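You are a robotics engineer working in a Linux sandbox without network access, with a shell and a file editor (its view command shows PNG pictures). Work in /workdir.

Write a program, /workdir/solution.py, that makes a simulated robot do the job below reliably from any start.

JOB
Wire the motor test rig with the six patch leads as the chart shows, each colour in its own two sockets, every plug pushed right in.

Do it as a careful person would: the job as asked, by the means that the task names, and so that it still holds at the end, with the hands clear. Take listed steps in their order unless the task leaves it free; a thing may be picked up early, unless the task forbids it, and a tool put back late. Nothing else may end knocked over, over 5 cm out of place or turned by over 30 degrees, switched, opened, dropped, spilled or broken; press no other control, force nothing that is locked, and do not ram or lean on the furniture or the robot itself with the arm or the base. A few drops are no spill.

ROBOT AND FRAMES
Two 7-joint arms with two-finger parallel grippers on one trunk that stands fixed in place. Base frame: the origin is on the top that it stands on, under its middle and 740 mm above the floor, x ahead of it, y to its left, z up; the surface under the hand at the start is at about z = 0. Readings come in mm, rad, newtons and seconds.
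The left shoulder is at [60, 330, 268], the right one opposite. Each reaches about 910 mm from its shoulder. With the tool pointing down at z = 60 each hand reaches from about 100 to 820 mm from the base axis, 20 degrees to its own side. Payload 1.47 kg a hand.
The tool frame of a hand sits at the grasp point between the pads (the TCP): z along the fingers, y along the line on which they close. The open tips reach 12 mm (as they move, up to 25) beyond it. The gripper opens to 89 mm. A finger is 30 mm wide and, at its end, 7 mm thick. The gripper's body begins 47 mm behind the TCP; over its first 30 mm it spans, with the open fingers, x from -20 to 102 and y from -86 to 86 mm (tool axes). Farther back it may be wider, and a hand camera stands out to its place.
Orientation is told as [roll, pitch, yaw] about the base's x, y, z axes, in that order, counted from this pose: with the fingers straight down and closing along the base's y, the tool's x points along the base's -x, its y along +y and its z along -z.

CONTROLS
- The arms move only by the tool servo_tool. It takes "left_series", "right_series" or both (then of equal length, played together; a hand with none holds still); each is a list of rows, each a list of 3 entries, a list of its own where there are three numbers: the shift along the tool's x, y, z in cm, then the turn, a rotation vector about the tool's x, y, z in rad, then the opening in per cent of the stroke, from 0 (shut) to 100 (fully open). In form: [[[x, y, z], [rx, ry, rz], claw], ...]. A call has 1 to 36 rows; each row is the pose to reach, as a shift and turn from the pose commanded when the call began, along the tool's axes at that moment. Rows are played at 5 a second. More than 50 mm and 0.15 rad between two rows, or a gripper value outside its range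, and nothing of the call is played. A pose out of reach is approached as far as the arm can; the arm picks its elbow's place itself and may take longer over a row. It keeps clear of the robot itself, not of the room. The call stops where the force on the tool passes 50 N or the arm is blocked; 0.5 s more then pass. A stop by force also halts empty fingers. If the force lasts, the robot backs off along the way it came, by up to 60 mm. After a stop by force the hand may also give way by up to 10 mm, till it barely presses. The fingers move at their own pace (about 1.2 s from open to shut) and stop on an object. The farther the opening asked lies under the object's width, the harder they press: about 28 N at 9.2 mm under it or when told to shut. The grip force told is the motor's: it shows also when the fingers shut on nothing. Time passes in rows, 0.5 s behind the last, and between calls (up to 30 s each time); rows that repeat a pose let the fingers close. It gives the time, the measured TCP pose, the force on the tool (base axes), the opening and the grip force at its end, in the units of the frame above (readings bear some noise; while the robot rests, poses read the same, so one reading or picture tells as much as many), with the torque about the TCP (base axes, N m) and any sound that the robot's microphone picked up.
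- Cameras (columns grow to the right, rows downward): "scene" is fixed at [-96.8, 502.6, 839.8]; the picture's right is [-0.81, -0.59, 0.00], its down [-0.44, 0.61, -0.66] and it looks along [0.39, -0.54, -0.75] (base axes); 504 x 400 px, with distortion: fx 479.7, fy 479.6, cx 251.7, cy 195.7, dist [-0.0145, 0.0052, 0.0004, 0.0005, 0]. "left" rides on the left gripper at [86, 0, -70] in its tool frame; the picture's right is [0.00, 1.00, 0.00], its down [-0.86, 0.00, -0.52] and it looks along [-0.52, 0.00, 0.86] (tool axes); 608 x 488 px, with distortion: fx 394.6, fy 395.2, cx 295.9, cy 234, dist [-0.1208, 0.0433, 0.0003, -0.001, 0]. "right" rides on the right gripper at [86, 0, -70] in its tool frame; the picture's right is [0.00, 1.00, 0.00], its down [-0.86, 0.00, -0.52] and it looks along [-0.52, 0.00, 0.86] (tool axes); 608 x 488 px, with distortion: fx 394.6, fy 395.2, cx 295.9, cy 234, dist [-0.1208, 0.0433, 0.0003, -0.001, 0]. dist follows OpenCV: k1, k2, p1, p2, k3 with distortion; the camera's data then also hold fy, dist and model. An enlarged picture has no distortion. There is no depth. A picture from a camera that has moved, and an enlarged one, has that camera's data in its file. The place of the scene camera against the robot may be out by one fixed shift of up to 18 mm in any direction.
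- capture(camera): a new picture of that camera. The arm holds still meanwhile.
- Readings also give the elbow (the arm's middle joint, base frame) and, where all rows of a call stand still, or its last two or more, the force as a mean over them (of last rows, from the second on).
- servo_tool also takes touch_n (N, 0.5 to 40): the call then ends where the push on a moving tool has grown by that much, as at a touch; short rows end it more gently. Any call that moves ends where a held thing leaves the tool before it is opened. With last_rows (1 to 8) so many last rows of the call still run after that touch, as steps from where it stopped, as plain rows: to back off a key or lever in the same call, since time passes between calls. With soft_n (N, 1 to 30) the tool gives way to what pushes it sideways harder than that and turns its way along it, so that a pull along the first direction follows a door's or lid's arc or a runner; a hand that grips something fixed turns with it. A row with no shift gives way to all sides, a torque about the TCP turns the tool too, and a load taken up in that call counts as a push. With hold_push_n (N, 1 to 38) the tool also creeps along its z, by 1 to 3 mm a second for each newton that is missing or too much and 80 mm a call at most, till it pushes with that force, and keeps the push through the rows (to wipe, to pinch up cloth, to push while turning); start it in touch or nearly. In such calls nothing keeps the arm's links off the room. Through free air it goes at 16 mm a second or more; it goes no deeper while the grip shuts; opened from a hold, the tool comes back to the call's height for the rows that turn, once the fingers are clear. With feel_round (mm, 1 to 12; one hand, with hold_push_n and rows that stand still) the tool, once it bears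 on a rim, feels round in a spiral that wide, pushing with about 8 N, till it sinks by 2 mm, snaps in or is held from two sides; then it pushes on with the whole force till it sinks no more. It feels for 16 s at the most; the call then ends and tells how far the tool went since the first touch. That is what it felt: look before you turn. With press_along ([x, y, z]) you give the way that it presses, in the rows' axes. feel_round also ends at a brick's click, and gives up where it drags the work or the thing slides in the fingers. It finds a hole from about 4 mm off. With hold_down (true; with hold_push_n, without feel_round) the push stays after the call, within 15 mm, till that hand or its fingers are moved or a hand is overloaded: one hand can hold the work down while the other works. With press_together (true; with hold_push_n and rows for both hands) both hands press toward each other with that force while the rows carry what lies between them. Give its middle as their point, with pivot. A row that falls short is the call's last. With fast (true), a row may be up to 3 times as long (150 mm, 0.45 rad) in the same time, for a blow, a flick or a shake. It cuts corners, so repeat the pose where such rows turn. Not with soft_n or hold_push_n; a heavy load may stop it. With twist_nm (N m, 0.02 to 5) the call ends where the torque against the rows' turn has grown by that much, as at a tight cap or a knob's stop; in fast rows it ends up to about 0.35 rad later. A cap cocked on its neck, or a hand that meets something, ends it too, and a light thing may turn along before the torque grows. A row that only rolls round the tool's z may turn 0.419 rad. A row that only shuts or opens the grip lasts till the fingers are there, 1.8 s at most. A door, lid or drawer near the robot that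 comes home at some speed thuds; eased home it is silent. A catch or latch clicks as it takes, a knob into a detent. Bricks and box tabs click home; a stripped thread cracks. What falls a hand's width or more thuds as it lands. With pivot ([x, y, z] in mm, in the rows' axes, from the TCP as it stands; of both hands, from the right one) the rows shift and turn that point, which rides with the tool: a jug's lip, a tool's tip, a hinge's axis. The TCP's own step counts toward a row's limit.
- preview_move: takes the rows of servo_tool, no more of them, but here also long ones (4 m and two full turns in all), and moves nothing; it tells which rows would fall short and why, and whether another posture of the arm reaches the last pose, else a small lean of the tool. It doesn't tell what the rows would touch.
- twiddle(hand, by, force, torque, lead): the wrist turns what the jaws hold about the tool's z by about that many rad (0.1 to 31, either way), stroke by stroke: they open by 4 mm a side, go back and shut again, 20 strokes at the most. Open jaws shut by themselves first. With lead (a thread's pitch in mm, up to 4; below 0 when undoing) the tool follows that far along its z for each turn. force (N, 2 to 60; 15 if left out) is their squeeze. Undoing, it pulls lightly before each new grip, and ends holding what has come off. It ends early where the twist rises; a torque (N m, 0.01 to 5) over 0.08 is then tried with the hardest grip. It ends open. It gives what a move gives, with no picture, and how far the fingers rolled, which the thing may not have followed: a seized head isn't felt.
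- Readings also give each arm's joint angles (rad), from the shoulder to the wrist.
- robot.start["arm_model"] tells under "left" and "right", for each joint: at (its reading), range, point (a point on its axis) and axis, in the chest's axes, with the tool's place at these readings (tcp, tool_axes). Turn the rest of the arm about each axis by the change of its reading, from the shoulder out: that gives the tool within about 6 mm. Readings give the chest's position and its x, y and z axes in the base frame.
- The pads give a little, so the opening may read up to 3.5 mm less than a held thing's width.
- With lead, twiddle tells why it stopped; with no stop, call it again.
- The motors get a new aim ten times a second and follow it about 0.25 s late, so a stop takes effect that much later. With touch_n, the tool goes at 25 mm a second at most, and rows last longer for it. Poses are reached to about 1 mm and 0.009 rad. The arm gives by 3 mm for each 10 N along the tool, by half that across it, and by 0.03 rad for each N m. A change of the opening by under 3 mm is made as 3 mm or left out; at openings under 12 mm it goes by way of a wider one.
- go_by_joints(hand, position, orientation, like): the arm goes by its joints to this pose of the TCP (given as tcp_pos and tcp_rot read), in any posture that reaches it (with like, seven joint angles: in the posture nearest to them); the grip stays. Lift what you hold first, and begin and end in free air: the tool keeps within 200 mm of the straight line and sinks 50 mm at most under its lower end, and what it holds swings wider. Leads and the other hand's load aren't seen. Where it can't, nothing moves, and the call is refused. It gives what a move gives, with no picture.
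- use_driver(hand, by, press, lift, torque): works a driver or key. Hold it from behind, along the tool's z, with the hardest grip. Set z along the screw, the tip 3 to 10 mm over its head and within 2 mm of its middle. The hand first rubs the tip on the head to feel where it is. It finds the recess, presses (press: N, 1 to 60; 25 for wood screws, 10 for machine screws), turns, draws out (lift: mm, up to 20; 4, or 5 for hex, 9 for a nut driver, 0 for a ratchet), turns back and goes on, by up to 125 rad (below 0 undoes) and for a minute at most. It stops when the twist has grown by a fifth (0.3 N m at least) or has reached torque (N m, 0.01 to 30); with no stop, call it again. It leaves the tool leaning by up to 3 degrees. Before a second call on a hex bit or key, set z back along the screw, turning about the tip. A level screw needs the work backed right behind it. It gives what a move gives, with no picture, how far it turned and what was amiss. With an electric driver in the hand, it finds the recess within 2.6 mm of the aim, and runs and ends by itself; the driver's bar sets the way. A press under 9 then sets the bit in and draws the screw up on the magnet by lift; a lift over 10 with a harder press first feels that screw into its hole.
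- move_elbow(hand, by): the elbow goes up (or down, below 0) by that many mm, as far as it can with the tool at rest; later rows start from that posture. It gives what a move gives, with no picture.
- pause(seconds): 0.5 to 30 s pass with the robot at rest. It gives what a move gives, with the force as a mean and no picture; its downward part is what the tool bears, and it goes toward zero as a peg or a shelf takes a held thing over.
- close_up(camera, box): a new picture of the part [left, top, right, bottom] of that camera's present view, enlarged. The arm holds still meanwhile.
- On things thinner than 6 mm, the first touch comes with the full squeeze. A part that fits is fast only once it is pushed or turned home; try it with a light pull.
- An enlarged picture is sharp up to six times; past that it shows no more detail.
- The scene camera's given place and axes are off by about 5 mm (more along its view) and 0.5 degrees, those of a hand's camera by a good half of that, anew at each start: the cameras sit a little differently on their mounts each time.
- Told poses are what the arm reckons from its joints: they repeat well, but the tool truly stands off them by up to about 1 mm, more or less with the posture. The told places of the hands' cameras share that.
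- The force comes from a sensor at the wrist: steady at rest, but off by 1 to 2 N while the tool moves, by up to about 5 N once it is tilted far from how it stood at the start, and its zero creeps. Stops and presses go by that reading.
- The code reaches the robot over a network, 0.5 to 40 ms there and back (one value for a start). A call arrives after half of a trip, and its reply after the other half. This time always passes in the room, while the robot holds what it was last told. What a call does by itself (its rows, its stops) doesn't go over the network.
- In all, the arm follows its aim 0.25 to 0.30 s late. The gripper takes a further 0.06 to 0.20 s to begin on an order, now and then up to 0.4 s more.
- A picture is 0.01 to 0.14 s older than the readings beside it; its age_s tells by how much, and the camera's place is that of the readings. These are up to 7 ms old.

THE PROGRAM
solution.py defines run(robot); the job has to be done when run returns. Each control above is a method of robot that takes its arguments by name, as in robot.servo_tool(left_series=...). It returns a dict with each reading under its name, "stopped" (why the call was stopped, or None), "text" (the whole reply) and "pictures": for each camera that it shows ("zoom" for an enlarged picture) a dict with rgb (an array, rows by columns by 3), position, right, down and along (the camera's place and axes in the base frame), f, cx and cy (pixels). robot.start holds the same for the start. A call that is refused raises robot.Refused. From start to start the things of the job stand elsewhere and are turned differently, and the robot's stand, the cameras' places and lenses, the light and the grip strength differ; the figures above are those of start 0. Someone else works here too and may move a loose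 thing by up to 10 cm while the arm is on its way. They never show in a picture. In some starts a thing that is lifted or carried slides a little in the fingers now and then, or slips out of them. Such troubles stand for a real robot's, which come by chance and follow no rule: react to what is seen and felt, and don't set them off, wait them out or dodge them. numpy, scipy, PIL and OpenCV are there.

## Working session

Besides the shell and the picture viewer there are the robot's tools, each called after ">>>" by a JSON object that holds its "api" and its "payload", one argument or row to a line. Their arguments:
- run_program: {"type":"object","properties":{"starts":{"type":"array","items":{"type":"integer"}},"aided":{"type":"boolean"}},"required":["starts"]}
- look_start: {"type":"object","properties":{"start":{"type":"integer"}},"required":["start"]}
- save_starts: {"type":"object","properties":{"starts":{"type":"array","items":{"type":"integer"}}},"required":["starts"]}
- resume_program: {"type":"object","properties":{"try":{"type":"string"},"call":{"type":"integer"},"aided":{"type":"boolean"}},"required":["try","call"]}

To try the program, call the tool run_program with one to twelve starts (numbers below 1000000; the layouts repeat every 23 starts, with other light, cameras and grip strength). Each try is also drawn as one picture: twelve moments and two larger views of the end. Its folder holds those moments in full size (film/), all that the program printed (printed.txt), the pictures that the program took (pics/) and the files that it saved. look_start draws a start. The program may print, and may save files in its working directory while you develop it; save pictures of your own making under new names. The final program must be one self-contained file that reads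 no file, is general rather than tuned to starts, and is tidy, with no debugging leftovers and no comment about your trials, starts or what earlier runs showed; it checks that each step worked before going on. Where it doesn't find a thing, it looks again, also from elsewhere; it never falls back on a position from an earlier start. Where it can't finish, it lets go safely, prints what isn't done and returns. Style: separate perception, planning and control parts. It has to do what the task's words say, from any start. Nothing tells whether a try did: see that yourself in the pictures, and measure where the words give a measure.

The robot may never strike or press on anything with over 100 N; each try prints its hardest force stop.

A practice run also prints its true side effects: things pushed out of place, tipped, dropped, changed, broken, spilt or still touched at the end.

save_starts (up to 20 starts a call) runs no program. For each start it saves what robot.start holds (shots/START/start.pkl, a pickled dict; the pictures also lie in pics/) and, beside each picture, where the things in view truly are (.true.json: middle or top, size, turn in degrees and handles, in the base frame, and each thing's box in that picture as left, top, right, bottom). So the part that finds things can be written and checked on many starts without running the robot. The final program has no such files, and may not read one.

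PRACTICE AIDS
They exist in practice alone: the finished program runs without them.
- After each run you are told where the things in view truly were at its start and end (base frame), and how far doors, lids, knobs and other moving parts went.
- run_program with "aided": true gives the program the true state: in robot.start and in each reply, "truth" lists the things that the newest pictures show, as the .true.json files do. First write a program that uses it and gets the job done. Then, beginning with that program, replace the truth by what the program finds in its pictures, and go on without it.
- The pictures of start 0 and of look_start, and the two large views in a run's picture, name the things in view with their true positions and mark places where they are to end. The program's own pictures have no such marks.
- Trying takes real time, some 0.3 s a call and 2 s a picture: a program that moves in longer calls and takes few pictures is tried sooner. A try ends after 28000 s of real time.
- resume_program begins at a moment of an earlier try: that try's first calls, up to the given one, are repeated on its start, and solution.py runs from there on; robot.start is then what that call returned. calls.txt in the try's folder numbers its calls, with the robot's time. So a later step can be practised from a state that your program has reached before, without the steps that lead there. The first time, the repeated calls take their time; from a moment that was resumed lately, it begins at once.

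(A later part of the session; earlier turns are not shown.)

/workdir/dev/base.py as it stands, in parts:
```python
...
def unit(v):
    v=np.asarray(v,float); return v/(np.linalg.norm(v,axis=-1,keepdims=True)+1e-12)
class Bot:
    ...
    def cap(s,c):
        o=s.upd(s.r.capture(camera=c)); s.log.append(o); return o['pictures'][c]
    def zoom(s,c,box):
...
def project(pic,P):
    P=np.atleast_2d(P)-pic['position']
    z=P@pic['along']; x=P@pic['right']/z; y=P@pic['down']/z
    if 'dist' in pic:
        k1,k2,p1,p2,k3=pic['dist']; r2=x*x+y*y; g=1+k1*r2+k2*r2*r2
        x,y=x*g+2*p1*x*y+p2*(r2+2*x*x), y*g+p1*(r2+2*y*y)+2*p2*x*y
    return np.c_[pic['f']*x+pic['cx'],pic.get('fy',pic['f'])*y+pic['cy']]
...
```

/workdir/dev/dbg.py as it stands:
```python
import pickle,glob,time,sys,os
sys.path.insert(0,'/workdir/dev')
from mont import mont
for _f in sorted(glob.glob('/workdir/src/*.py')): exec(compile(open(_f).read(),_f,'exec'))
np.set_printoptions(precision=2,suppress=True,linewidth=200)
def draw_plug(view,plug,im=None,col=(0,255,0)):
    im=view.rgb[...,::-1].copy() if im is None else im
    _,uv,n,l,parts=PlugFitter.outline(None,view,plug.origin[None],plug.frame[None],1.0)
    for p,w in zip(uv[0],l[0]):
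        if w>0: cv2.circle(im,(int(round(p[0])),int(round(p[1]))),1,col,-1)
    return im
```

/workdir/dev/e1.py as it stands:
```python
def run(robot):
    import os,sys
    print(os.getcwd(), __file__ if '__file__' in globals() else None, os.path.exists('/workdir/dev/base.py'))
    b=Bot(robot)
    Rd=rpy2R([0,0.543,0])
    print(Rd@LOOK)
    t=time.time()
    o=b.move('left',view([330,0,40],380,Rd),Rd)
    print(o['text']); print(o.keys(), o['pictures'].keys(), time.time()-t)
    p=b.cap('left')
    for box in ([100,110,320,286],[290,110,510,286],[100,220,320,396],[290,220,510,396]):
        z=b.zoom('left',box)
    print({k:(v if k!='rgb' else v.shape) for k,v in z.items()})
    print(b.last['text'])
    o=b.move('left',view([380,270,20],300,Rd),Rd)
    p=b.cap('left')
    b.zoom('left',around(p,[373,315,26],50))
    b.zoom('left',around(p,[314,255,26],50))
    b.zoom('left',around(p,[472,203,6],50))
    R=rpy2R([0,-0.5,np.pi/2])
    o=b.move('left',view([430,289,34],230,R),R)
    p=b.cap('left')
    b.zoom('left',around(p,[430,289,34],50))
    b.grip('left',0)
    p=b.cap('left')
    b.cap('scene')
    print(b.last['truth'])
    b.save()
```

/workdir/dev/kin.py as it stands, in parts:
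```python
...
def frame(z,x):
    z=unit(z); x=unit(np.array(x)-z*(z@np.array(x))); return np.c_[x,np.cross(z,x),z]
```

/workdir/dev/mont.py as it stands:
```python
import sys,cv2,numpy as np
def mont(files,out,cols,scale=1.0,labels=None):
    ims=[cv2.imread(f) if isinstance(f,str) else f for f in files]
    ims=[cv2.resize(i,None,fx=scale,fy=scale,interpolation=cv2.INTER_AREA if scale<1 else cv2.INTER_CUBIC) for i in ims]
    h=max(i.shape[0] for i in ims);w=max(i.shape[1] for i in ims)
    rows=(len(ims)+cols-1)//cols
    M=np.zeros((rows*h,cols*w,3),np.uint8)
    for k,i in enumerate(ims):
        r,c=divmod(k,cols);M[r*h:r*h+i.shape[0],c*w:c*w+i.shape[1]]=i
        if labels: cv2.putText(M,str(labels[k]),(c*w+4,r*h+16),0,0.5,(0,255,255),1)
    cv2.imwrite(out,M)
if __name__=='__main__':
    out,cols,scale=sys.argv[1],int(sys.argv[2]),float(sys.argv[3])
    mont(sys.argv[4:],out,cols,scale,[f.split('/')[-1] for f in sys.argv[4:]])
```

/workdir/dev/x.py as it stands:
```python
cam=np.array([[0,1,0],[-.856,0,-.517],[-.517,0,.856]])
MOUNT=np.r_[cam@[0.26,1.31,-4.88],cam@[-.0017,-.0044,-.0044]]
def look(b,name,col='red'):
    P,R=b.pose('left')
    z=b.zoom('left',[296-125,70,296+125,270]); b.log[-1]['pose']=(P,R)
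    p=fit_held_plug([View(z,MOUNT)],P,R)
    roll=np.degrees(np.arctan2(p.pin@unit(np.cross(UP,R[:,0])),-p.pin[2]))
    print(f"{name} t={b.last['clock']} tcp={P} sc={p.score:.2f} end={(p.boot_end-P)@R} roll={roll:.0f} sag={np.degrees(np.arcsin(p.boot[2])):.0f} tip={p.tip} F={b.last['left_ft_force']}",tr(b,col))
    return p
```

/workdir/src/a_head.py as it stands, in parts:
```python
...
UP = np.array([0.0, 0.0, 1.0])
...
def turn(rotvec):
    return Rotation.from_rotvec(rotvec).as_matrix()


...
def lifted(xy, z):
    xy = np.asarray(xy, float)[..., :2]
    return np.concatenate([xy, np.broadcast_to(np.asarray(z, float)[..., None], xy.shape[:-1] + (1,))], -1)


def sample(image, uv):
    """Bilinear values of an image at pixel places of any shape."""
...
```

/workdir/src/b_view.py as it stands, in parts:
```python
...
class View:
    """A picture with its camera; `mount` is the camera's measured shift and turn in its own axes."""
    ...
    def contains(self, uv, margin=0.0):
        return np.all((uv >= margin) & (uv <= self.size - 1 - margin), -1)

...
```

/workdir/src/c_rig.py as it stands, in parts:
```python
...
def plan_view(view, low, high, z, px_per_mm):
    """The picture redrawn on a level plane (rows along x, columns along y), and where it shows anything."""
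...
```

>>> {"api": "run_program", "payload": {
  "starts": [0],
  "aided": true
}}

```text
start 0: the program ran to its end; ended at 34 s after 24 calls; force stops 0; side effects: none; picture: runs/020_start0/film.png
truly, at the start (base frame, mm): red patch lead middle [272.0, 312.0, 24.0]; red banana plug middle [373.0, 315.0, 26.0], turned -178.0 degrees; black patch lead middle [406.0, 225.0, 17.0]; black banana plug middle [314.0, 255.0, 26.0], turned -5.0 degrees; black banana plug middle [472.0, 203.0, 6.0], turned -103.0 degrees; white patch lead middle [330.0, 285.0, 24.0]; white banana plug middle [230.0, 289.0, 24.0], turned 0.0 degrees; white banana plug middle [430.0, 289.0, 24.0], turned 180.0 degrees; yellow patch lead middle [330.0, -323.0, 24.0]; yellow banana plug middle [230.0, -319.0, 24.0], turned 0.0 degrees; yellow banana plug middle [430.0, -319.0, 24.0], turned 180.0 degrees; blue patch lead middle [356.0, -329.0, 26.0]; blue banana plug middle [304.0, -309.0, 26.0], turned 50.0 degrees; blue banana plug middle [351.0, -294.0, 26.0], turned -32.0 degrees; green patch lead middle [391.0, -347.0, 29.0]; green banana plug middle [293.0, -369.0, 27.0], turned 13.0 degrees
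truly, at the end (base frame, mm): red patch lead middle [272.0, 312.0, 24.0]; red banana plug middle [175.0, 304.0, 9.0], turned 41.0 degrees; red banana plug middle [373.0, 315.0, 26.0], turned -178.0 degrees; black patch lead middle [406.0, 225.0, 17.0]; black banana plug middle [314.0, 255.0, 26.0], turned -5.0 degrees; black banana plug middle [472.0, 203.0, 6.0], turned -103.0 degrees; white patch lead middle [330.0, 285.0, 24.0]; white banana plug middle [230.0, 289.0, 24.0], turned 0.0 degrees; white banana plug middle [430.0, 289.0, 24.0], turned 180.0 degrees; yellow patch lead middle [330.0, -323.0, 24.0]; yellow banana plug middle [230.0, -319.0, 24.0], turned 0.0 degrees; yellow banana plug middle [430.0, -319.0, 24.0], turned 180.0 degrees; blue patch lead middle [356.0, -329.0, 26.0]; blue banana plug middle [304.0, -309.0, 26.0], turned 50.0 degrees; blue banana plug middle [351.0, -294.0, 26.0], turned -32.0 degrees; green patch lead middle [391.0, -347.0, 29.0]
  stopped stopped in row 3 (right hand): the arm was blocked (forearm on something outside); the commanded pose is now the measured one
  stopped stopped in row 4 (right hand): the arm was blocked (forearm on something outside); the commanded pose is now the measured one
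  stopped stopped in row 4 (right hand): the arm was blocked (forearm on something outside); the commanded pose is now the measured one
```

```bash
cd /workdir; python3 dev/mont.py view/a.png 3 0.8 $(ls runs/020_start0/pics/*.png | tail -9)
```

```text
(no output)
```

View /workdir/view/a.png

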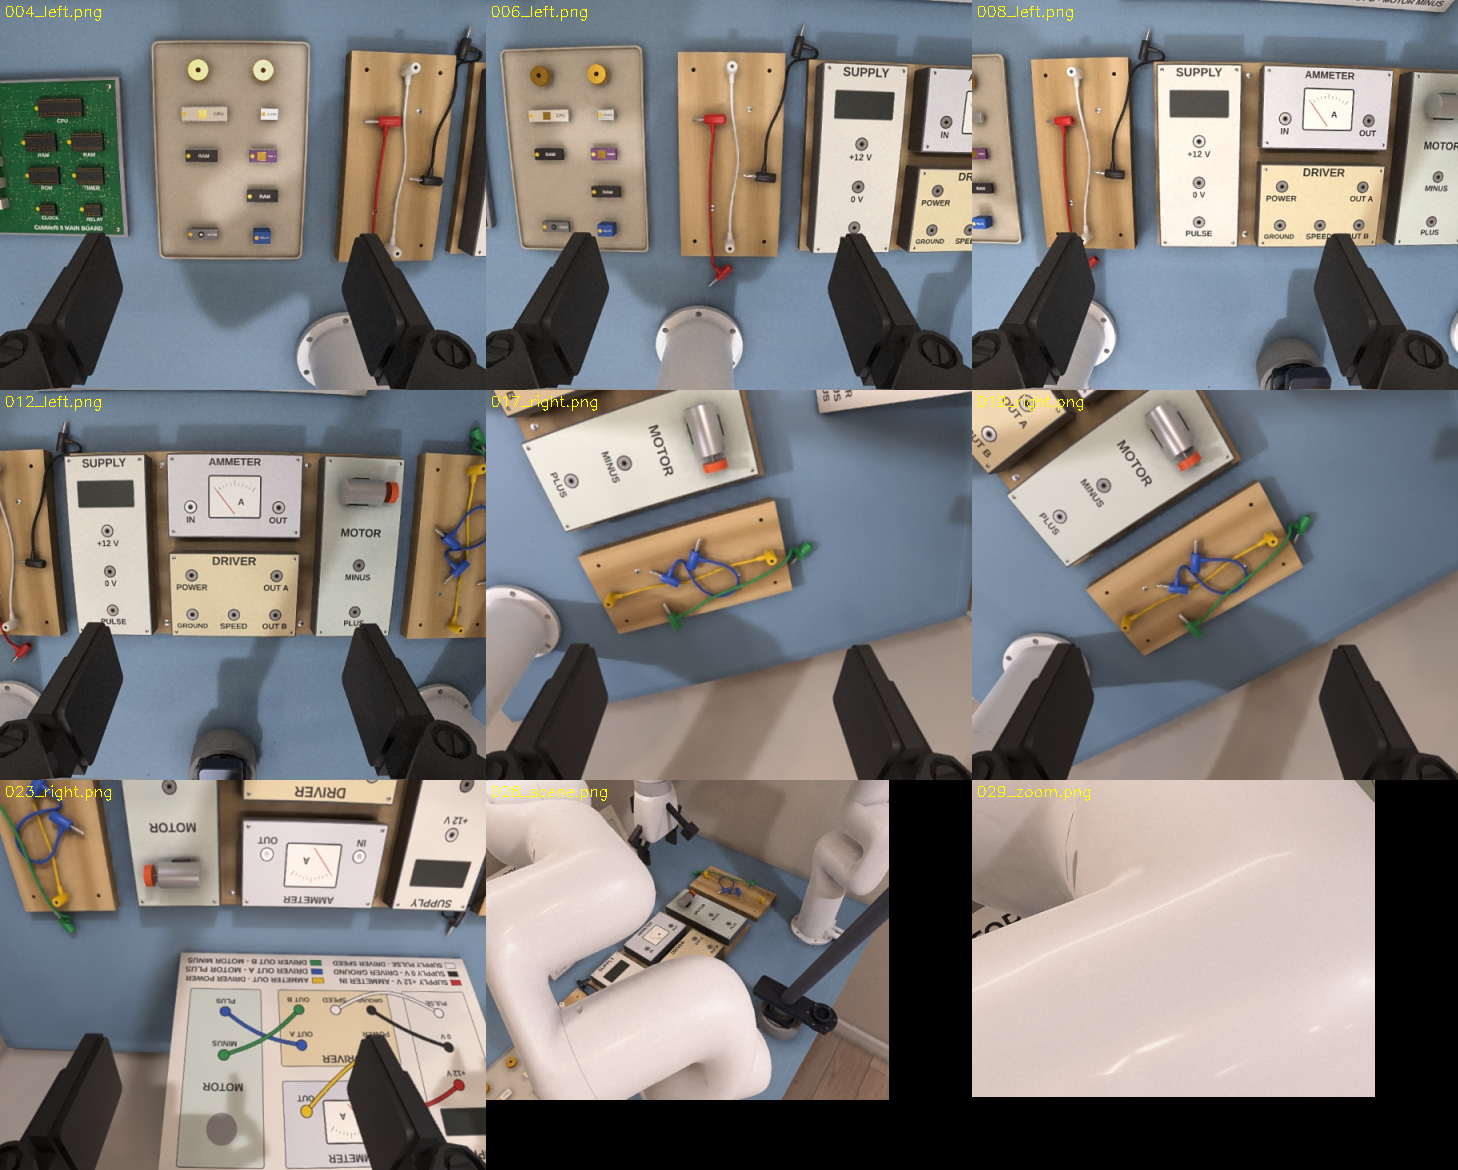

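```bash
cd /workdir; cat > dev/t.py <<'E'
exec(open('/workdir/dev/dbg.py').read()); exec(open('/workdir/dev/base.py').read()); exec(open('/workdir/dev/x.py').read())
L=pickle.load(open('runs/020_start0/log.pkl','rb'))
V=[View(o['pictures']['left'],MOUNT) for o in L[:4]]
def ortho(v,z,lo,hi,s=2.5):
    c=np.array([330,-15]); im,_=plan_view(v,c+lo,c+hi,z,s); im=im[...,::-1].copy()
    for x in range(int(np.ceil(lo[0]/20))*20,hi[0],20):
        r=int((x-lo[0])*s); cv2.line(im,(0,r),(im.shape[1],r),(0,255,0) if x%100==0 else (0,120,0),1) if x%100==0 else cv2.line(im,(0,r),(12,r),(0,255,0),1); cv2.putText(im,str(x),(14,r+4),0,0.35,(0,0,255),1)
    for y in range(int(np.ceil(lo[1]/20))*20,hi[1],20):
        r=int((y-lo[1])*s); cv2.line(im,(r,0),(r,im.shape[0] if y%100==0 else 12),(0,255,0),1); cv2.putText(im,str(y),(r-10,24),0,0.35,(0,0,255),1)
    return im
a=ortho(V[3],42,np.array([-140,-240]),np.array([140,240]))
b_=ortho(V[1],20,np.array([-140,180]),np.array([140,660]))
cv2.imwrite('view/a.png',np.vstack([a,b_]))
E
python3 dev/t.py
```

```text
(no output)
```

View /workdir/view/a.png

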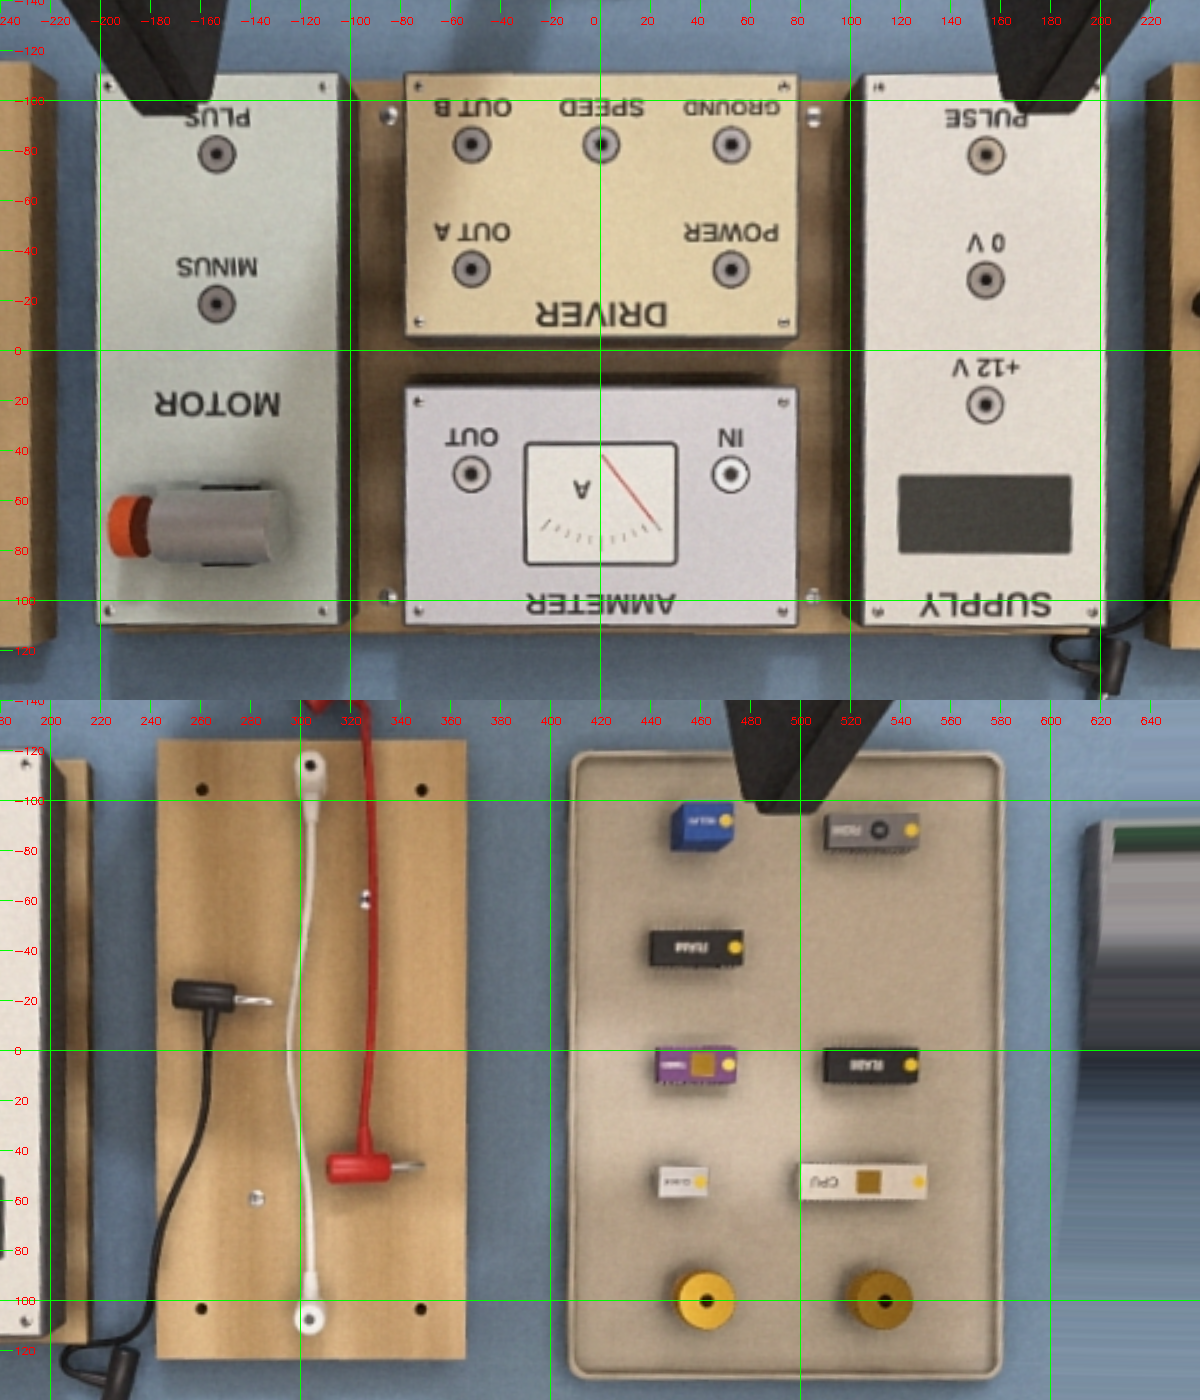

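```bash
cd /workdir
cat > dev/t.py <<'E'
exec(open('/workdir/dev/dbg.py').read()); exec(open('/workdir/dev/base.py').read()); exec(open('/workdir/dev/x.py').read())
import json
for c in ('scene','left','right'):
    print([t for t in json.load(open(f'shots/10/pics/000_{c}.true.json'))['things'] if 'chart' in t['name']])
L=pickle.load(open('runs/020_start0/log.pkl','rb'))
st=pickle.load(open('shots/0/start.pkl','rb'))
V=[View(st['pictures']['left'],MOUNT),View(L[6]['pictures']['right']),View(st['pictures']['right'])]
def pts(x0,lean,ys,ss):
    S,Y=np.meshgrid(ss,ys,indexing='ij'); return np.stack([x0+S*np.sin(lean),Y,S*np.cos(lean)],-1)
best=[]
ys=np.arange(-20,220,1.); ss=np.arange(10,110,1.)
for x0 in np.arange(505,545,2.):
    for lean in np.radians(np.arange(24,48,1.)):
        P=pts(x0,lean,ys,ss); im=[];ok=[]
        for v in V:
            uv=v.project(P); g=sample(v.rgb.mean(-1).astype(np.float32),uv); ok.append(v.contains(uv)&(cv2.blur(g,(15,15))>90)); im.append(cv2.GaussianBlur(g,(0,0),2)-cv2.GaussianBlur(g,(0,0),6))
        m=ok[0]&ok[1]; best.append((np.corrcoef(im[0][m],im[1][m])[0,1],x0,np.degrees(lean)))
print(sorted(best)[-5:])
_,x0,lean=max(best); lean=np.radians(lean)
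rigs=pickle.load(open('dev/rigs.pkl','rb'))
ims=[]
for s in (0,3,4,6,7,8,9,11,14,15,18,19,21,22):
    st=pickle.load(open(f'shots/{s}/start.pkl','rb')); v=View(st['pictures']['scene']); r=rigs[s]
    P=pts(x0-330+r[0],lean,np.arange(280,-220,-1.5)+r[1],np.arange(360,-20,-1.5)); ims.append(sample(v.rgb,v.project(P))[...,::-1].copy())
mont(ims,'view/a.png',5,0.9)
E
python3 dev/t.py; cat dev/mont.py
```

```text
[{'name': 'wiring chart', 'centre': [551.0, -126.0, 133.0], 'size': [420.0, 193.0, 265.0], 'yaw': -91.0, 'tilt': 0, 'foot_top_z': [0.0, 265.0], 'box': [173, 79, 289, 172]}]
[{'name': 'wiring chart', 'centre': [551.0, -126.0, 133.0], 'size': [420.0, 193.0, 265.0], 'yaw': -91.0, 'tilt': 0, 'foot_top_z': [0.0, 265.0], 'box': [-30, 15, 295, 348]}]
[{'name': 'wiring chart', 'centre': [551.0, -126.0, 133.0], 'size': [420.0, 193.0, 265.0], 'yaw': -91.0, 'tilt': 0, 'foot_top_z': [0.0, 265.0], 'box': [338, 132, 620, 500]}]
[(np.float64(-0.06021833694276127), np.float64(541.0), np.float64(31.0)), (np.float64(-0.05057163082104227), np.float64(543.0), np.float64(32.0)), (np.float64(-0.02948097102433632), np.float64(543.0), np.float64(29.000000000000004)), (np.float64(-0.023263911181805097), np.float64(543.0), np.float64(31.0)), (np.float64(-0.019013409224985088), np.float64(543.0), np.float64(29.999999999999996))]
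import sys,cv2,numpy as np
def mont(files,out,cols,scale=1.0,labels=None):
    ims=[cv2.imread(f) if isinstance(f,str) else f for f in files]
    ims=[cv2.resize(i,None,fx=scale,fy=scale,interpolation=cv2.INTER_AREA if scale<1 else cv2.INTER_CUBIC) for i in ims]
    h=max(i.shape[0] for i in ims);w=max(i.shape[1] for i in ims)
    rows=(len(ims)+cols-1)//cols
    M=np.zeros((rows*h,cols*w,3),np.uint8)
    for k,i in enumerate(ims):
        r,c=divmod(k,cols);M[r*h:r*h+i.shape[0],c*w:c*w+i.shape[1]]=i
        if labels: cv2.putText(M,str(labels[k]),(c*w+4,r*h+16),0,0.5,(0,255,255),1)
    cv2.imwrite(out,M)
if __name__=='__main__':
    out,cols,scale=sys.argv[1],int(sys.argv[2]),float(sys.argv[3])
    mont(sys.argv[4:],out,cols,scale,[f.split('/')[-1] for f in sys.argv[4:]])
```

View /workdir/view/a.png

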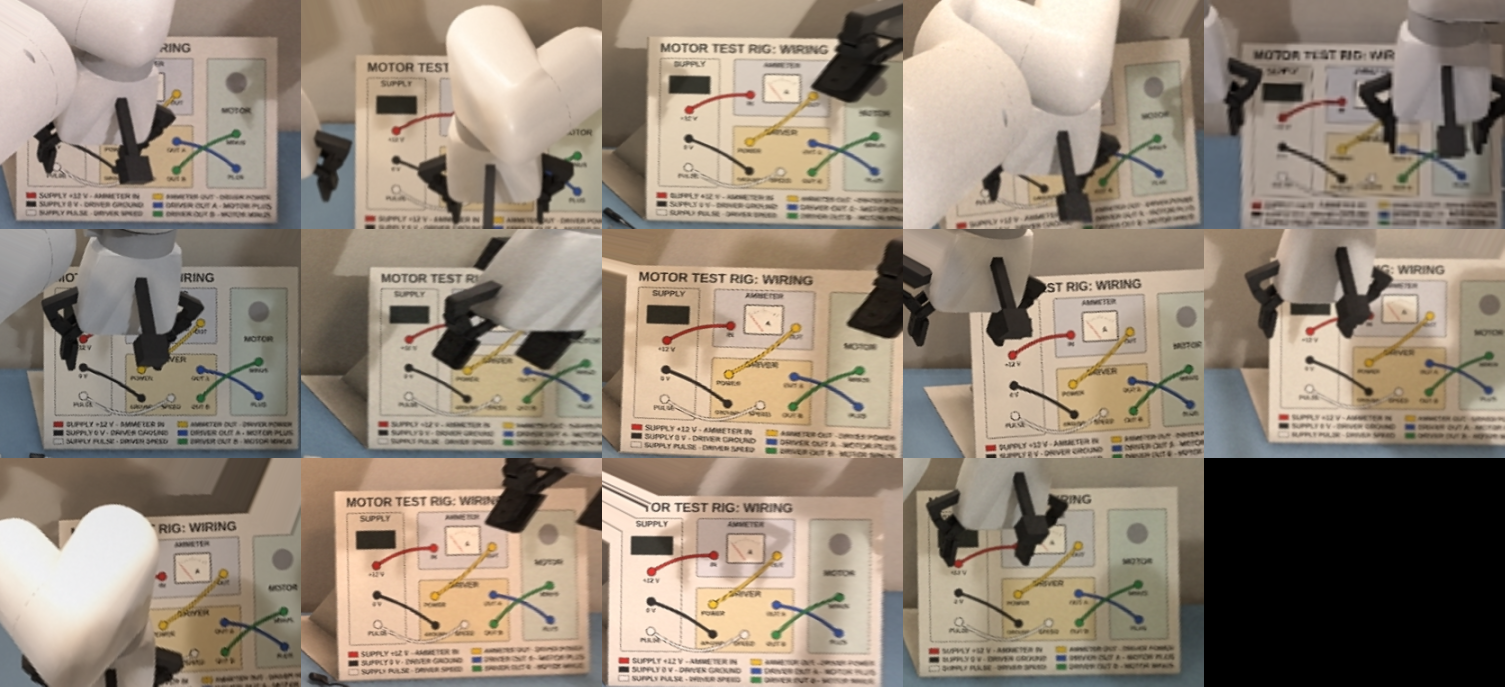

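```bash
cd /workdir
cat > src/a_station.py <<'E'

# ======================================================================
# The workstation, in the rig's own frame (origin on the table under the rig's middle)
# ======================================================================

PANEL_Z, RACK_Z, BOARD_Z = 42.0, 20.0, 10.0
SOCKETS = {
    "PULSE": (-78, 154), "0 V": (-28, 154), "+12 V": (22, 154),
    "GROUND": (-82, 52), "SPEED": (-82, 0), "OUT B": (-82, -52), "POWER": (-32, 52), "OUT A": (-32, -52),
    "IN": (50, 52), "OUT": (50, -52), "PLUS": (-78, -154), "MINUS": (-18, -154),
}
SOCKET_POINTS = lifted(np.array(list(SOCKETS.values())), PANEL_Z)
RING_RADIUS = 7.5

# Blocks that stand on the table: x from, x to, y from, y to, height.
MODULES = [(-111, 111, 105, 203, PANEL_Z), (-111, -5, -79, 79, PANEL_Z),
           (14, 111, -79, 79, PANEL_Z), (-111, 111, -203, -105, PANEL_Z)]
RACKS = [(-124, 124, 242, 366, RACK_Z), (-124, 124, -366, -242, RACK_Z)]
BOARD = (-120, 120, -213, 213, BOARD_Z)
MOTOR = (53, 89, -188, -118, 78)
TRAY = (-135, 145, 400, 600, 26)
NEIGHBOURS = [(-150, 160, 600, 1500, 90), (160, 420, 380, 1500, 270)]
SURFACES = np.array(MODULES + RACKS + [BOARD, MOTOR], float)
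BLOCKS = np.array(MODULES + RACKS + [BOARD, MOTOR, TRAY] + NEIGHBOURS, float)
SIDE_WALL_Y, BACK_WALL_X = -520.0, 410.0


def within(block, xy, margin=0.0):
    return ((xy[..., 0] > block[0] - margin) & (xy[..., 0] < block[1] + margin)
            & (xy[..., 1] > block[2] - margin) & (xy[..., 1] < block[3] + margin))


class Rig:
    """Where the rig stands in the base frame."""

    def __init__(self, x, y, yaw):
        self.place = np.array([x, y, yaw], float)
        self.origin, self.axes = np.array([x, y, 0.0]), turn(yaw * UP)
        self.sockets = dict(zip(SOCKETS, self.to_base(SOCKET_POINTS)))

    def to_base(self, points):
        return np.asarray(points, float) @ self.axes.T + self.origin

    def to_local(self, points):
        return (np.asarray(points, float) - self.origin) @ self.axes

    def height(self, points, margin=0.0):
        """Height of the highest surface within `margin` of each point."""
        local = self.to_local(lifted(points, 0.0))
        return np.max([within(block, local, margin) * block[4] for block in SURFACES], 0)
E
cat > src/c_rig.py <<'E'

# ======================================================================
# Perception: the rig's place and the hand cameras' mounts
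# ======================================================================

def plan_view(view, low, high, z, px_per_mm):
    """The picture redrawn on a level plane (rows along x, columns along y), and where it shows anything."""
    xs, ys = (np.arange(low[i], high[i], 1 / px_per_mm) for i in range(2))
    points = lifted(np.stack(np.meshgrid(xs, ys, indexing="ij"), -1), z)
    uv = view.project(points)
    ahead = unit(points - view.position) @ view.axes[:, 2] > 0.6
    return sample(view.rgb, uv), view.contains(uv, 1) & ahead


def sigmoid(x):
    return 1 / (1 + np.exp(-np.clip(x, -30, 30)))


def locate_rig(views):
    """The rig's rough place, from the pattern of bench, wood and panels; and its lead over any other place."""
    low, high, scale = np.array([-100.0, -1000.0]), np.array([800.0, 900.0]), 0.25
    evidence = {z: 0.0 for z in (0.0, RACK_Z, PANEL_Z)}
    for view in views:
        log = np.log(view.rgb.reshape(-1, 3) + 8.0)
        brightest = log[log.sum(1) >= np.percentile(log.sum(1), 92)]
        neutral = np.median(brightest[:, 2] - brightest[:, 0])
        for z in evidence:
            rgb, shown = plan_view(view, low, high, z, scale)
            log = np.log(rgb + 8.0)
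            blueness = log[..., 2] - log[..., 0] - neutral
            bench, wood = sigmoid((blueness - 0.25) / 0.05), sigmoid((-blueness - 0.42) / 0.05)
            evidence[z] = evidence[z] + np.dstack([bench, wood]) * shown[..., None]

    grid = np.stack(np.meshgrid(np.arange(-180, 181, 1 / scale), np.arange(-420, 421, 1 / scale), indexing="ij"), -1)
    results = []
    for yaw in np.radians(np.arange(-12, 13, 3)):
        local = grid @ turn(yaw * UP)[:2, :2]
        panels, racks = (np.any([within(b, local) for b in blocks], 0) for blocks in (MODULES, RACKS))
        bench = ~(racks | within(BOARD, local)) & (local[..., 0] < 160) & (np.abs(local[..., 1]) < 400)
        weights = {0.0: bench[..., None] * [0.5, -0.5], RACK_Z: racks[..., None] * [-1.0, 1.0],
                   PANEL_Z: panels[..., None] * [-1.0, -0.5]}
        total = sum(cv2.filter2D(evidence[z].astype(np.float32)[..., k], -1, weights[z][..., k].astype(np.float32),
                                 borderType=cv2.BORDER_CONSTANT) for z in evidence for k in range(2))
        results.append((yaw, total))
    yaw, total = max(results, key=lambda r: r[1].max())
    peak = np.array(np.unravel_index(total.argmax(), total.shape))
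    far = np.linalg.norm(np.moveaxis(np.indices(total.shape), 0, -1) - peak, axis=-1) > 60 * scale
    return Rig(*(low + peak / scale), yaw), total.max() / max(total[far].max(), 1.0)
E
cat > dev/t.py <<'E'
exec(open('/workdir/dev/dbg.py').read())
rigs={}
for s in range(23):
    st=pickle.load(open(f'shots/{s}/start.pkl','rb')); t=time.time()
    vs=[View(p) for p in st['pictures'].values()]
    r,m=locate_rig(vs); r1,m1=locate_rig([View(st['pictures']['scene'])]); rigs[s]=r.place
    print(s,r.place,round(m,2),'| scene only',r1.place,round(m1,2),round(time.time()-t,1))
pickle.dump(rigs,open('dev/rigs.pkl','wb'))
E
python3 dev/t.py
```

```text
0 [336. -16.   0.] 2.33 | scene only [332. -20.   0.] 1.94 0.8
1 [324.  -8.   0.] 2.11 | scene only [320.  -4.   0.] 2.09 0.8
2 [332. -16.   0.] 2.23 | scene only [328. -16.   0.] 2.14 0.9
3 [328. -56.   0.] 1.94 | scene only [320. -52.   0.] 1.9 0.8
4 [336. -16.   0.] 1.93 | scene only [340.   0.   0.] 1.85 0.8
5 [336. -12.   0.] 2.13 | scene only [340. -12.   0.] 1.95 0.8
6 [ 332. -116.    0.] 2.04 | scene only [ 324. -120.    0.] 2.03 0.8
7 [332.  -8.   0.] 2.58 | scene only [336.  -8.   0.] 1.93 0.8
8 [344. -16.   0.] 2.34 | scene only [344. -16.   0.] 2.05 0.9
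9 [340. -60.   0.] 2.19 | scene only [344. -60.   0.] 1.82 0.9
10 [ 284. -112.    0.] 1.96 | scene only [ 280. -108.    0.] 1.56 0.8
11 [ 344. -112.    0.] 2.01 | scene only [ 344. -104.    0.] 1.93 0.8
12 [ 280. -264.    0.] 1.96 | scene only [ 268.   -248.     -0.05] 1.43 0.8
13 [320.   0.   0.] 2.17 | scene only [316.   4.   0.] 2.37 0.9
14 [ 324. -320.    0.] 2.63 | scene only [ 320. -320.    0.] 2.19 0.8
15 [ 288. -268.    0.] 1.85 | scene only [ 308.   -268.      0.05] 1.21 0.9
16 [ 284. -264.    0.] 2.16 | scene only [ 280.   -252.     -0.05] 1.9 0.8
17 [ 332. -116.    0.] 1.96 | scene only [ 320. -112.    0.] 1.92 1.0
18 [ 328. -216.    0.] 1.87 | scene only [ 324. -212.    0.] 1.78 0.8
19 [344. -16.   0.] 2.02 | scene only [352. -28.   0.] 1.83 0.9
20 [ 288. -164.    0.] 2.69 | scene only [ 292. -160.    0.] 2.19 0.9
21 [ 336. -116.    0.] 2.07 | scene only [ 336. -132.    0.] 1.77 0.9
22 [ 328.   -228.      0.05] 1.96 | scene only [ 332.   -244.      0.05] 1.72 0.8
```

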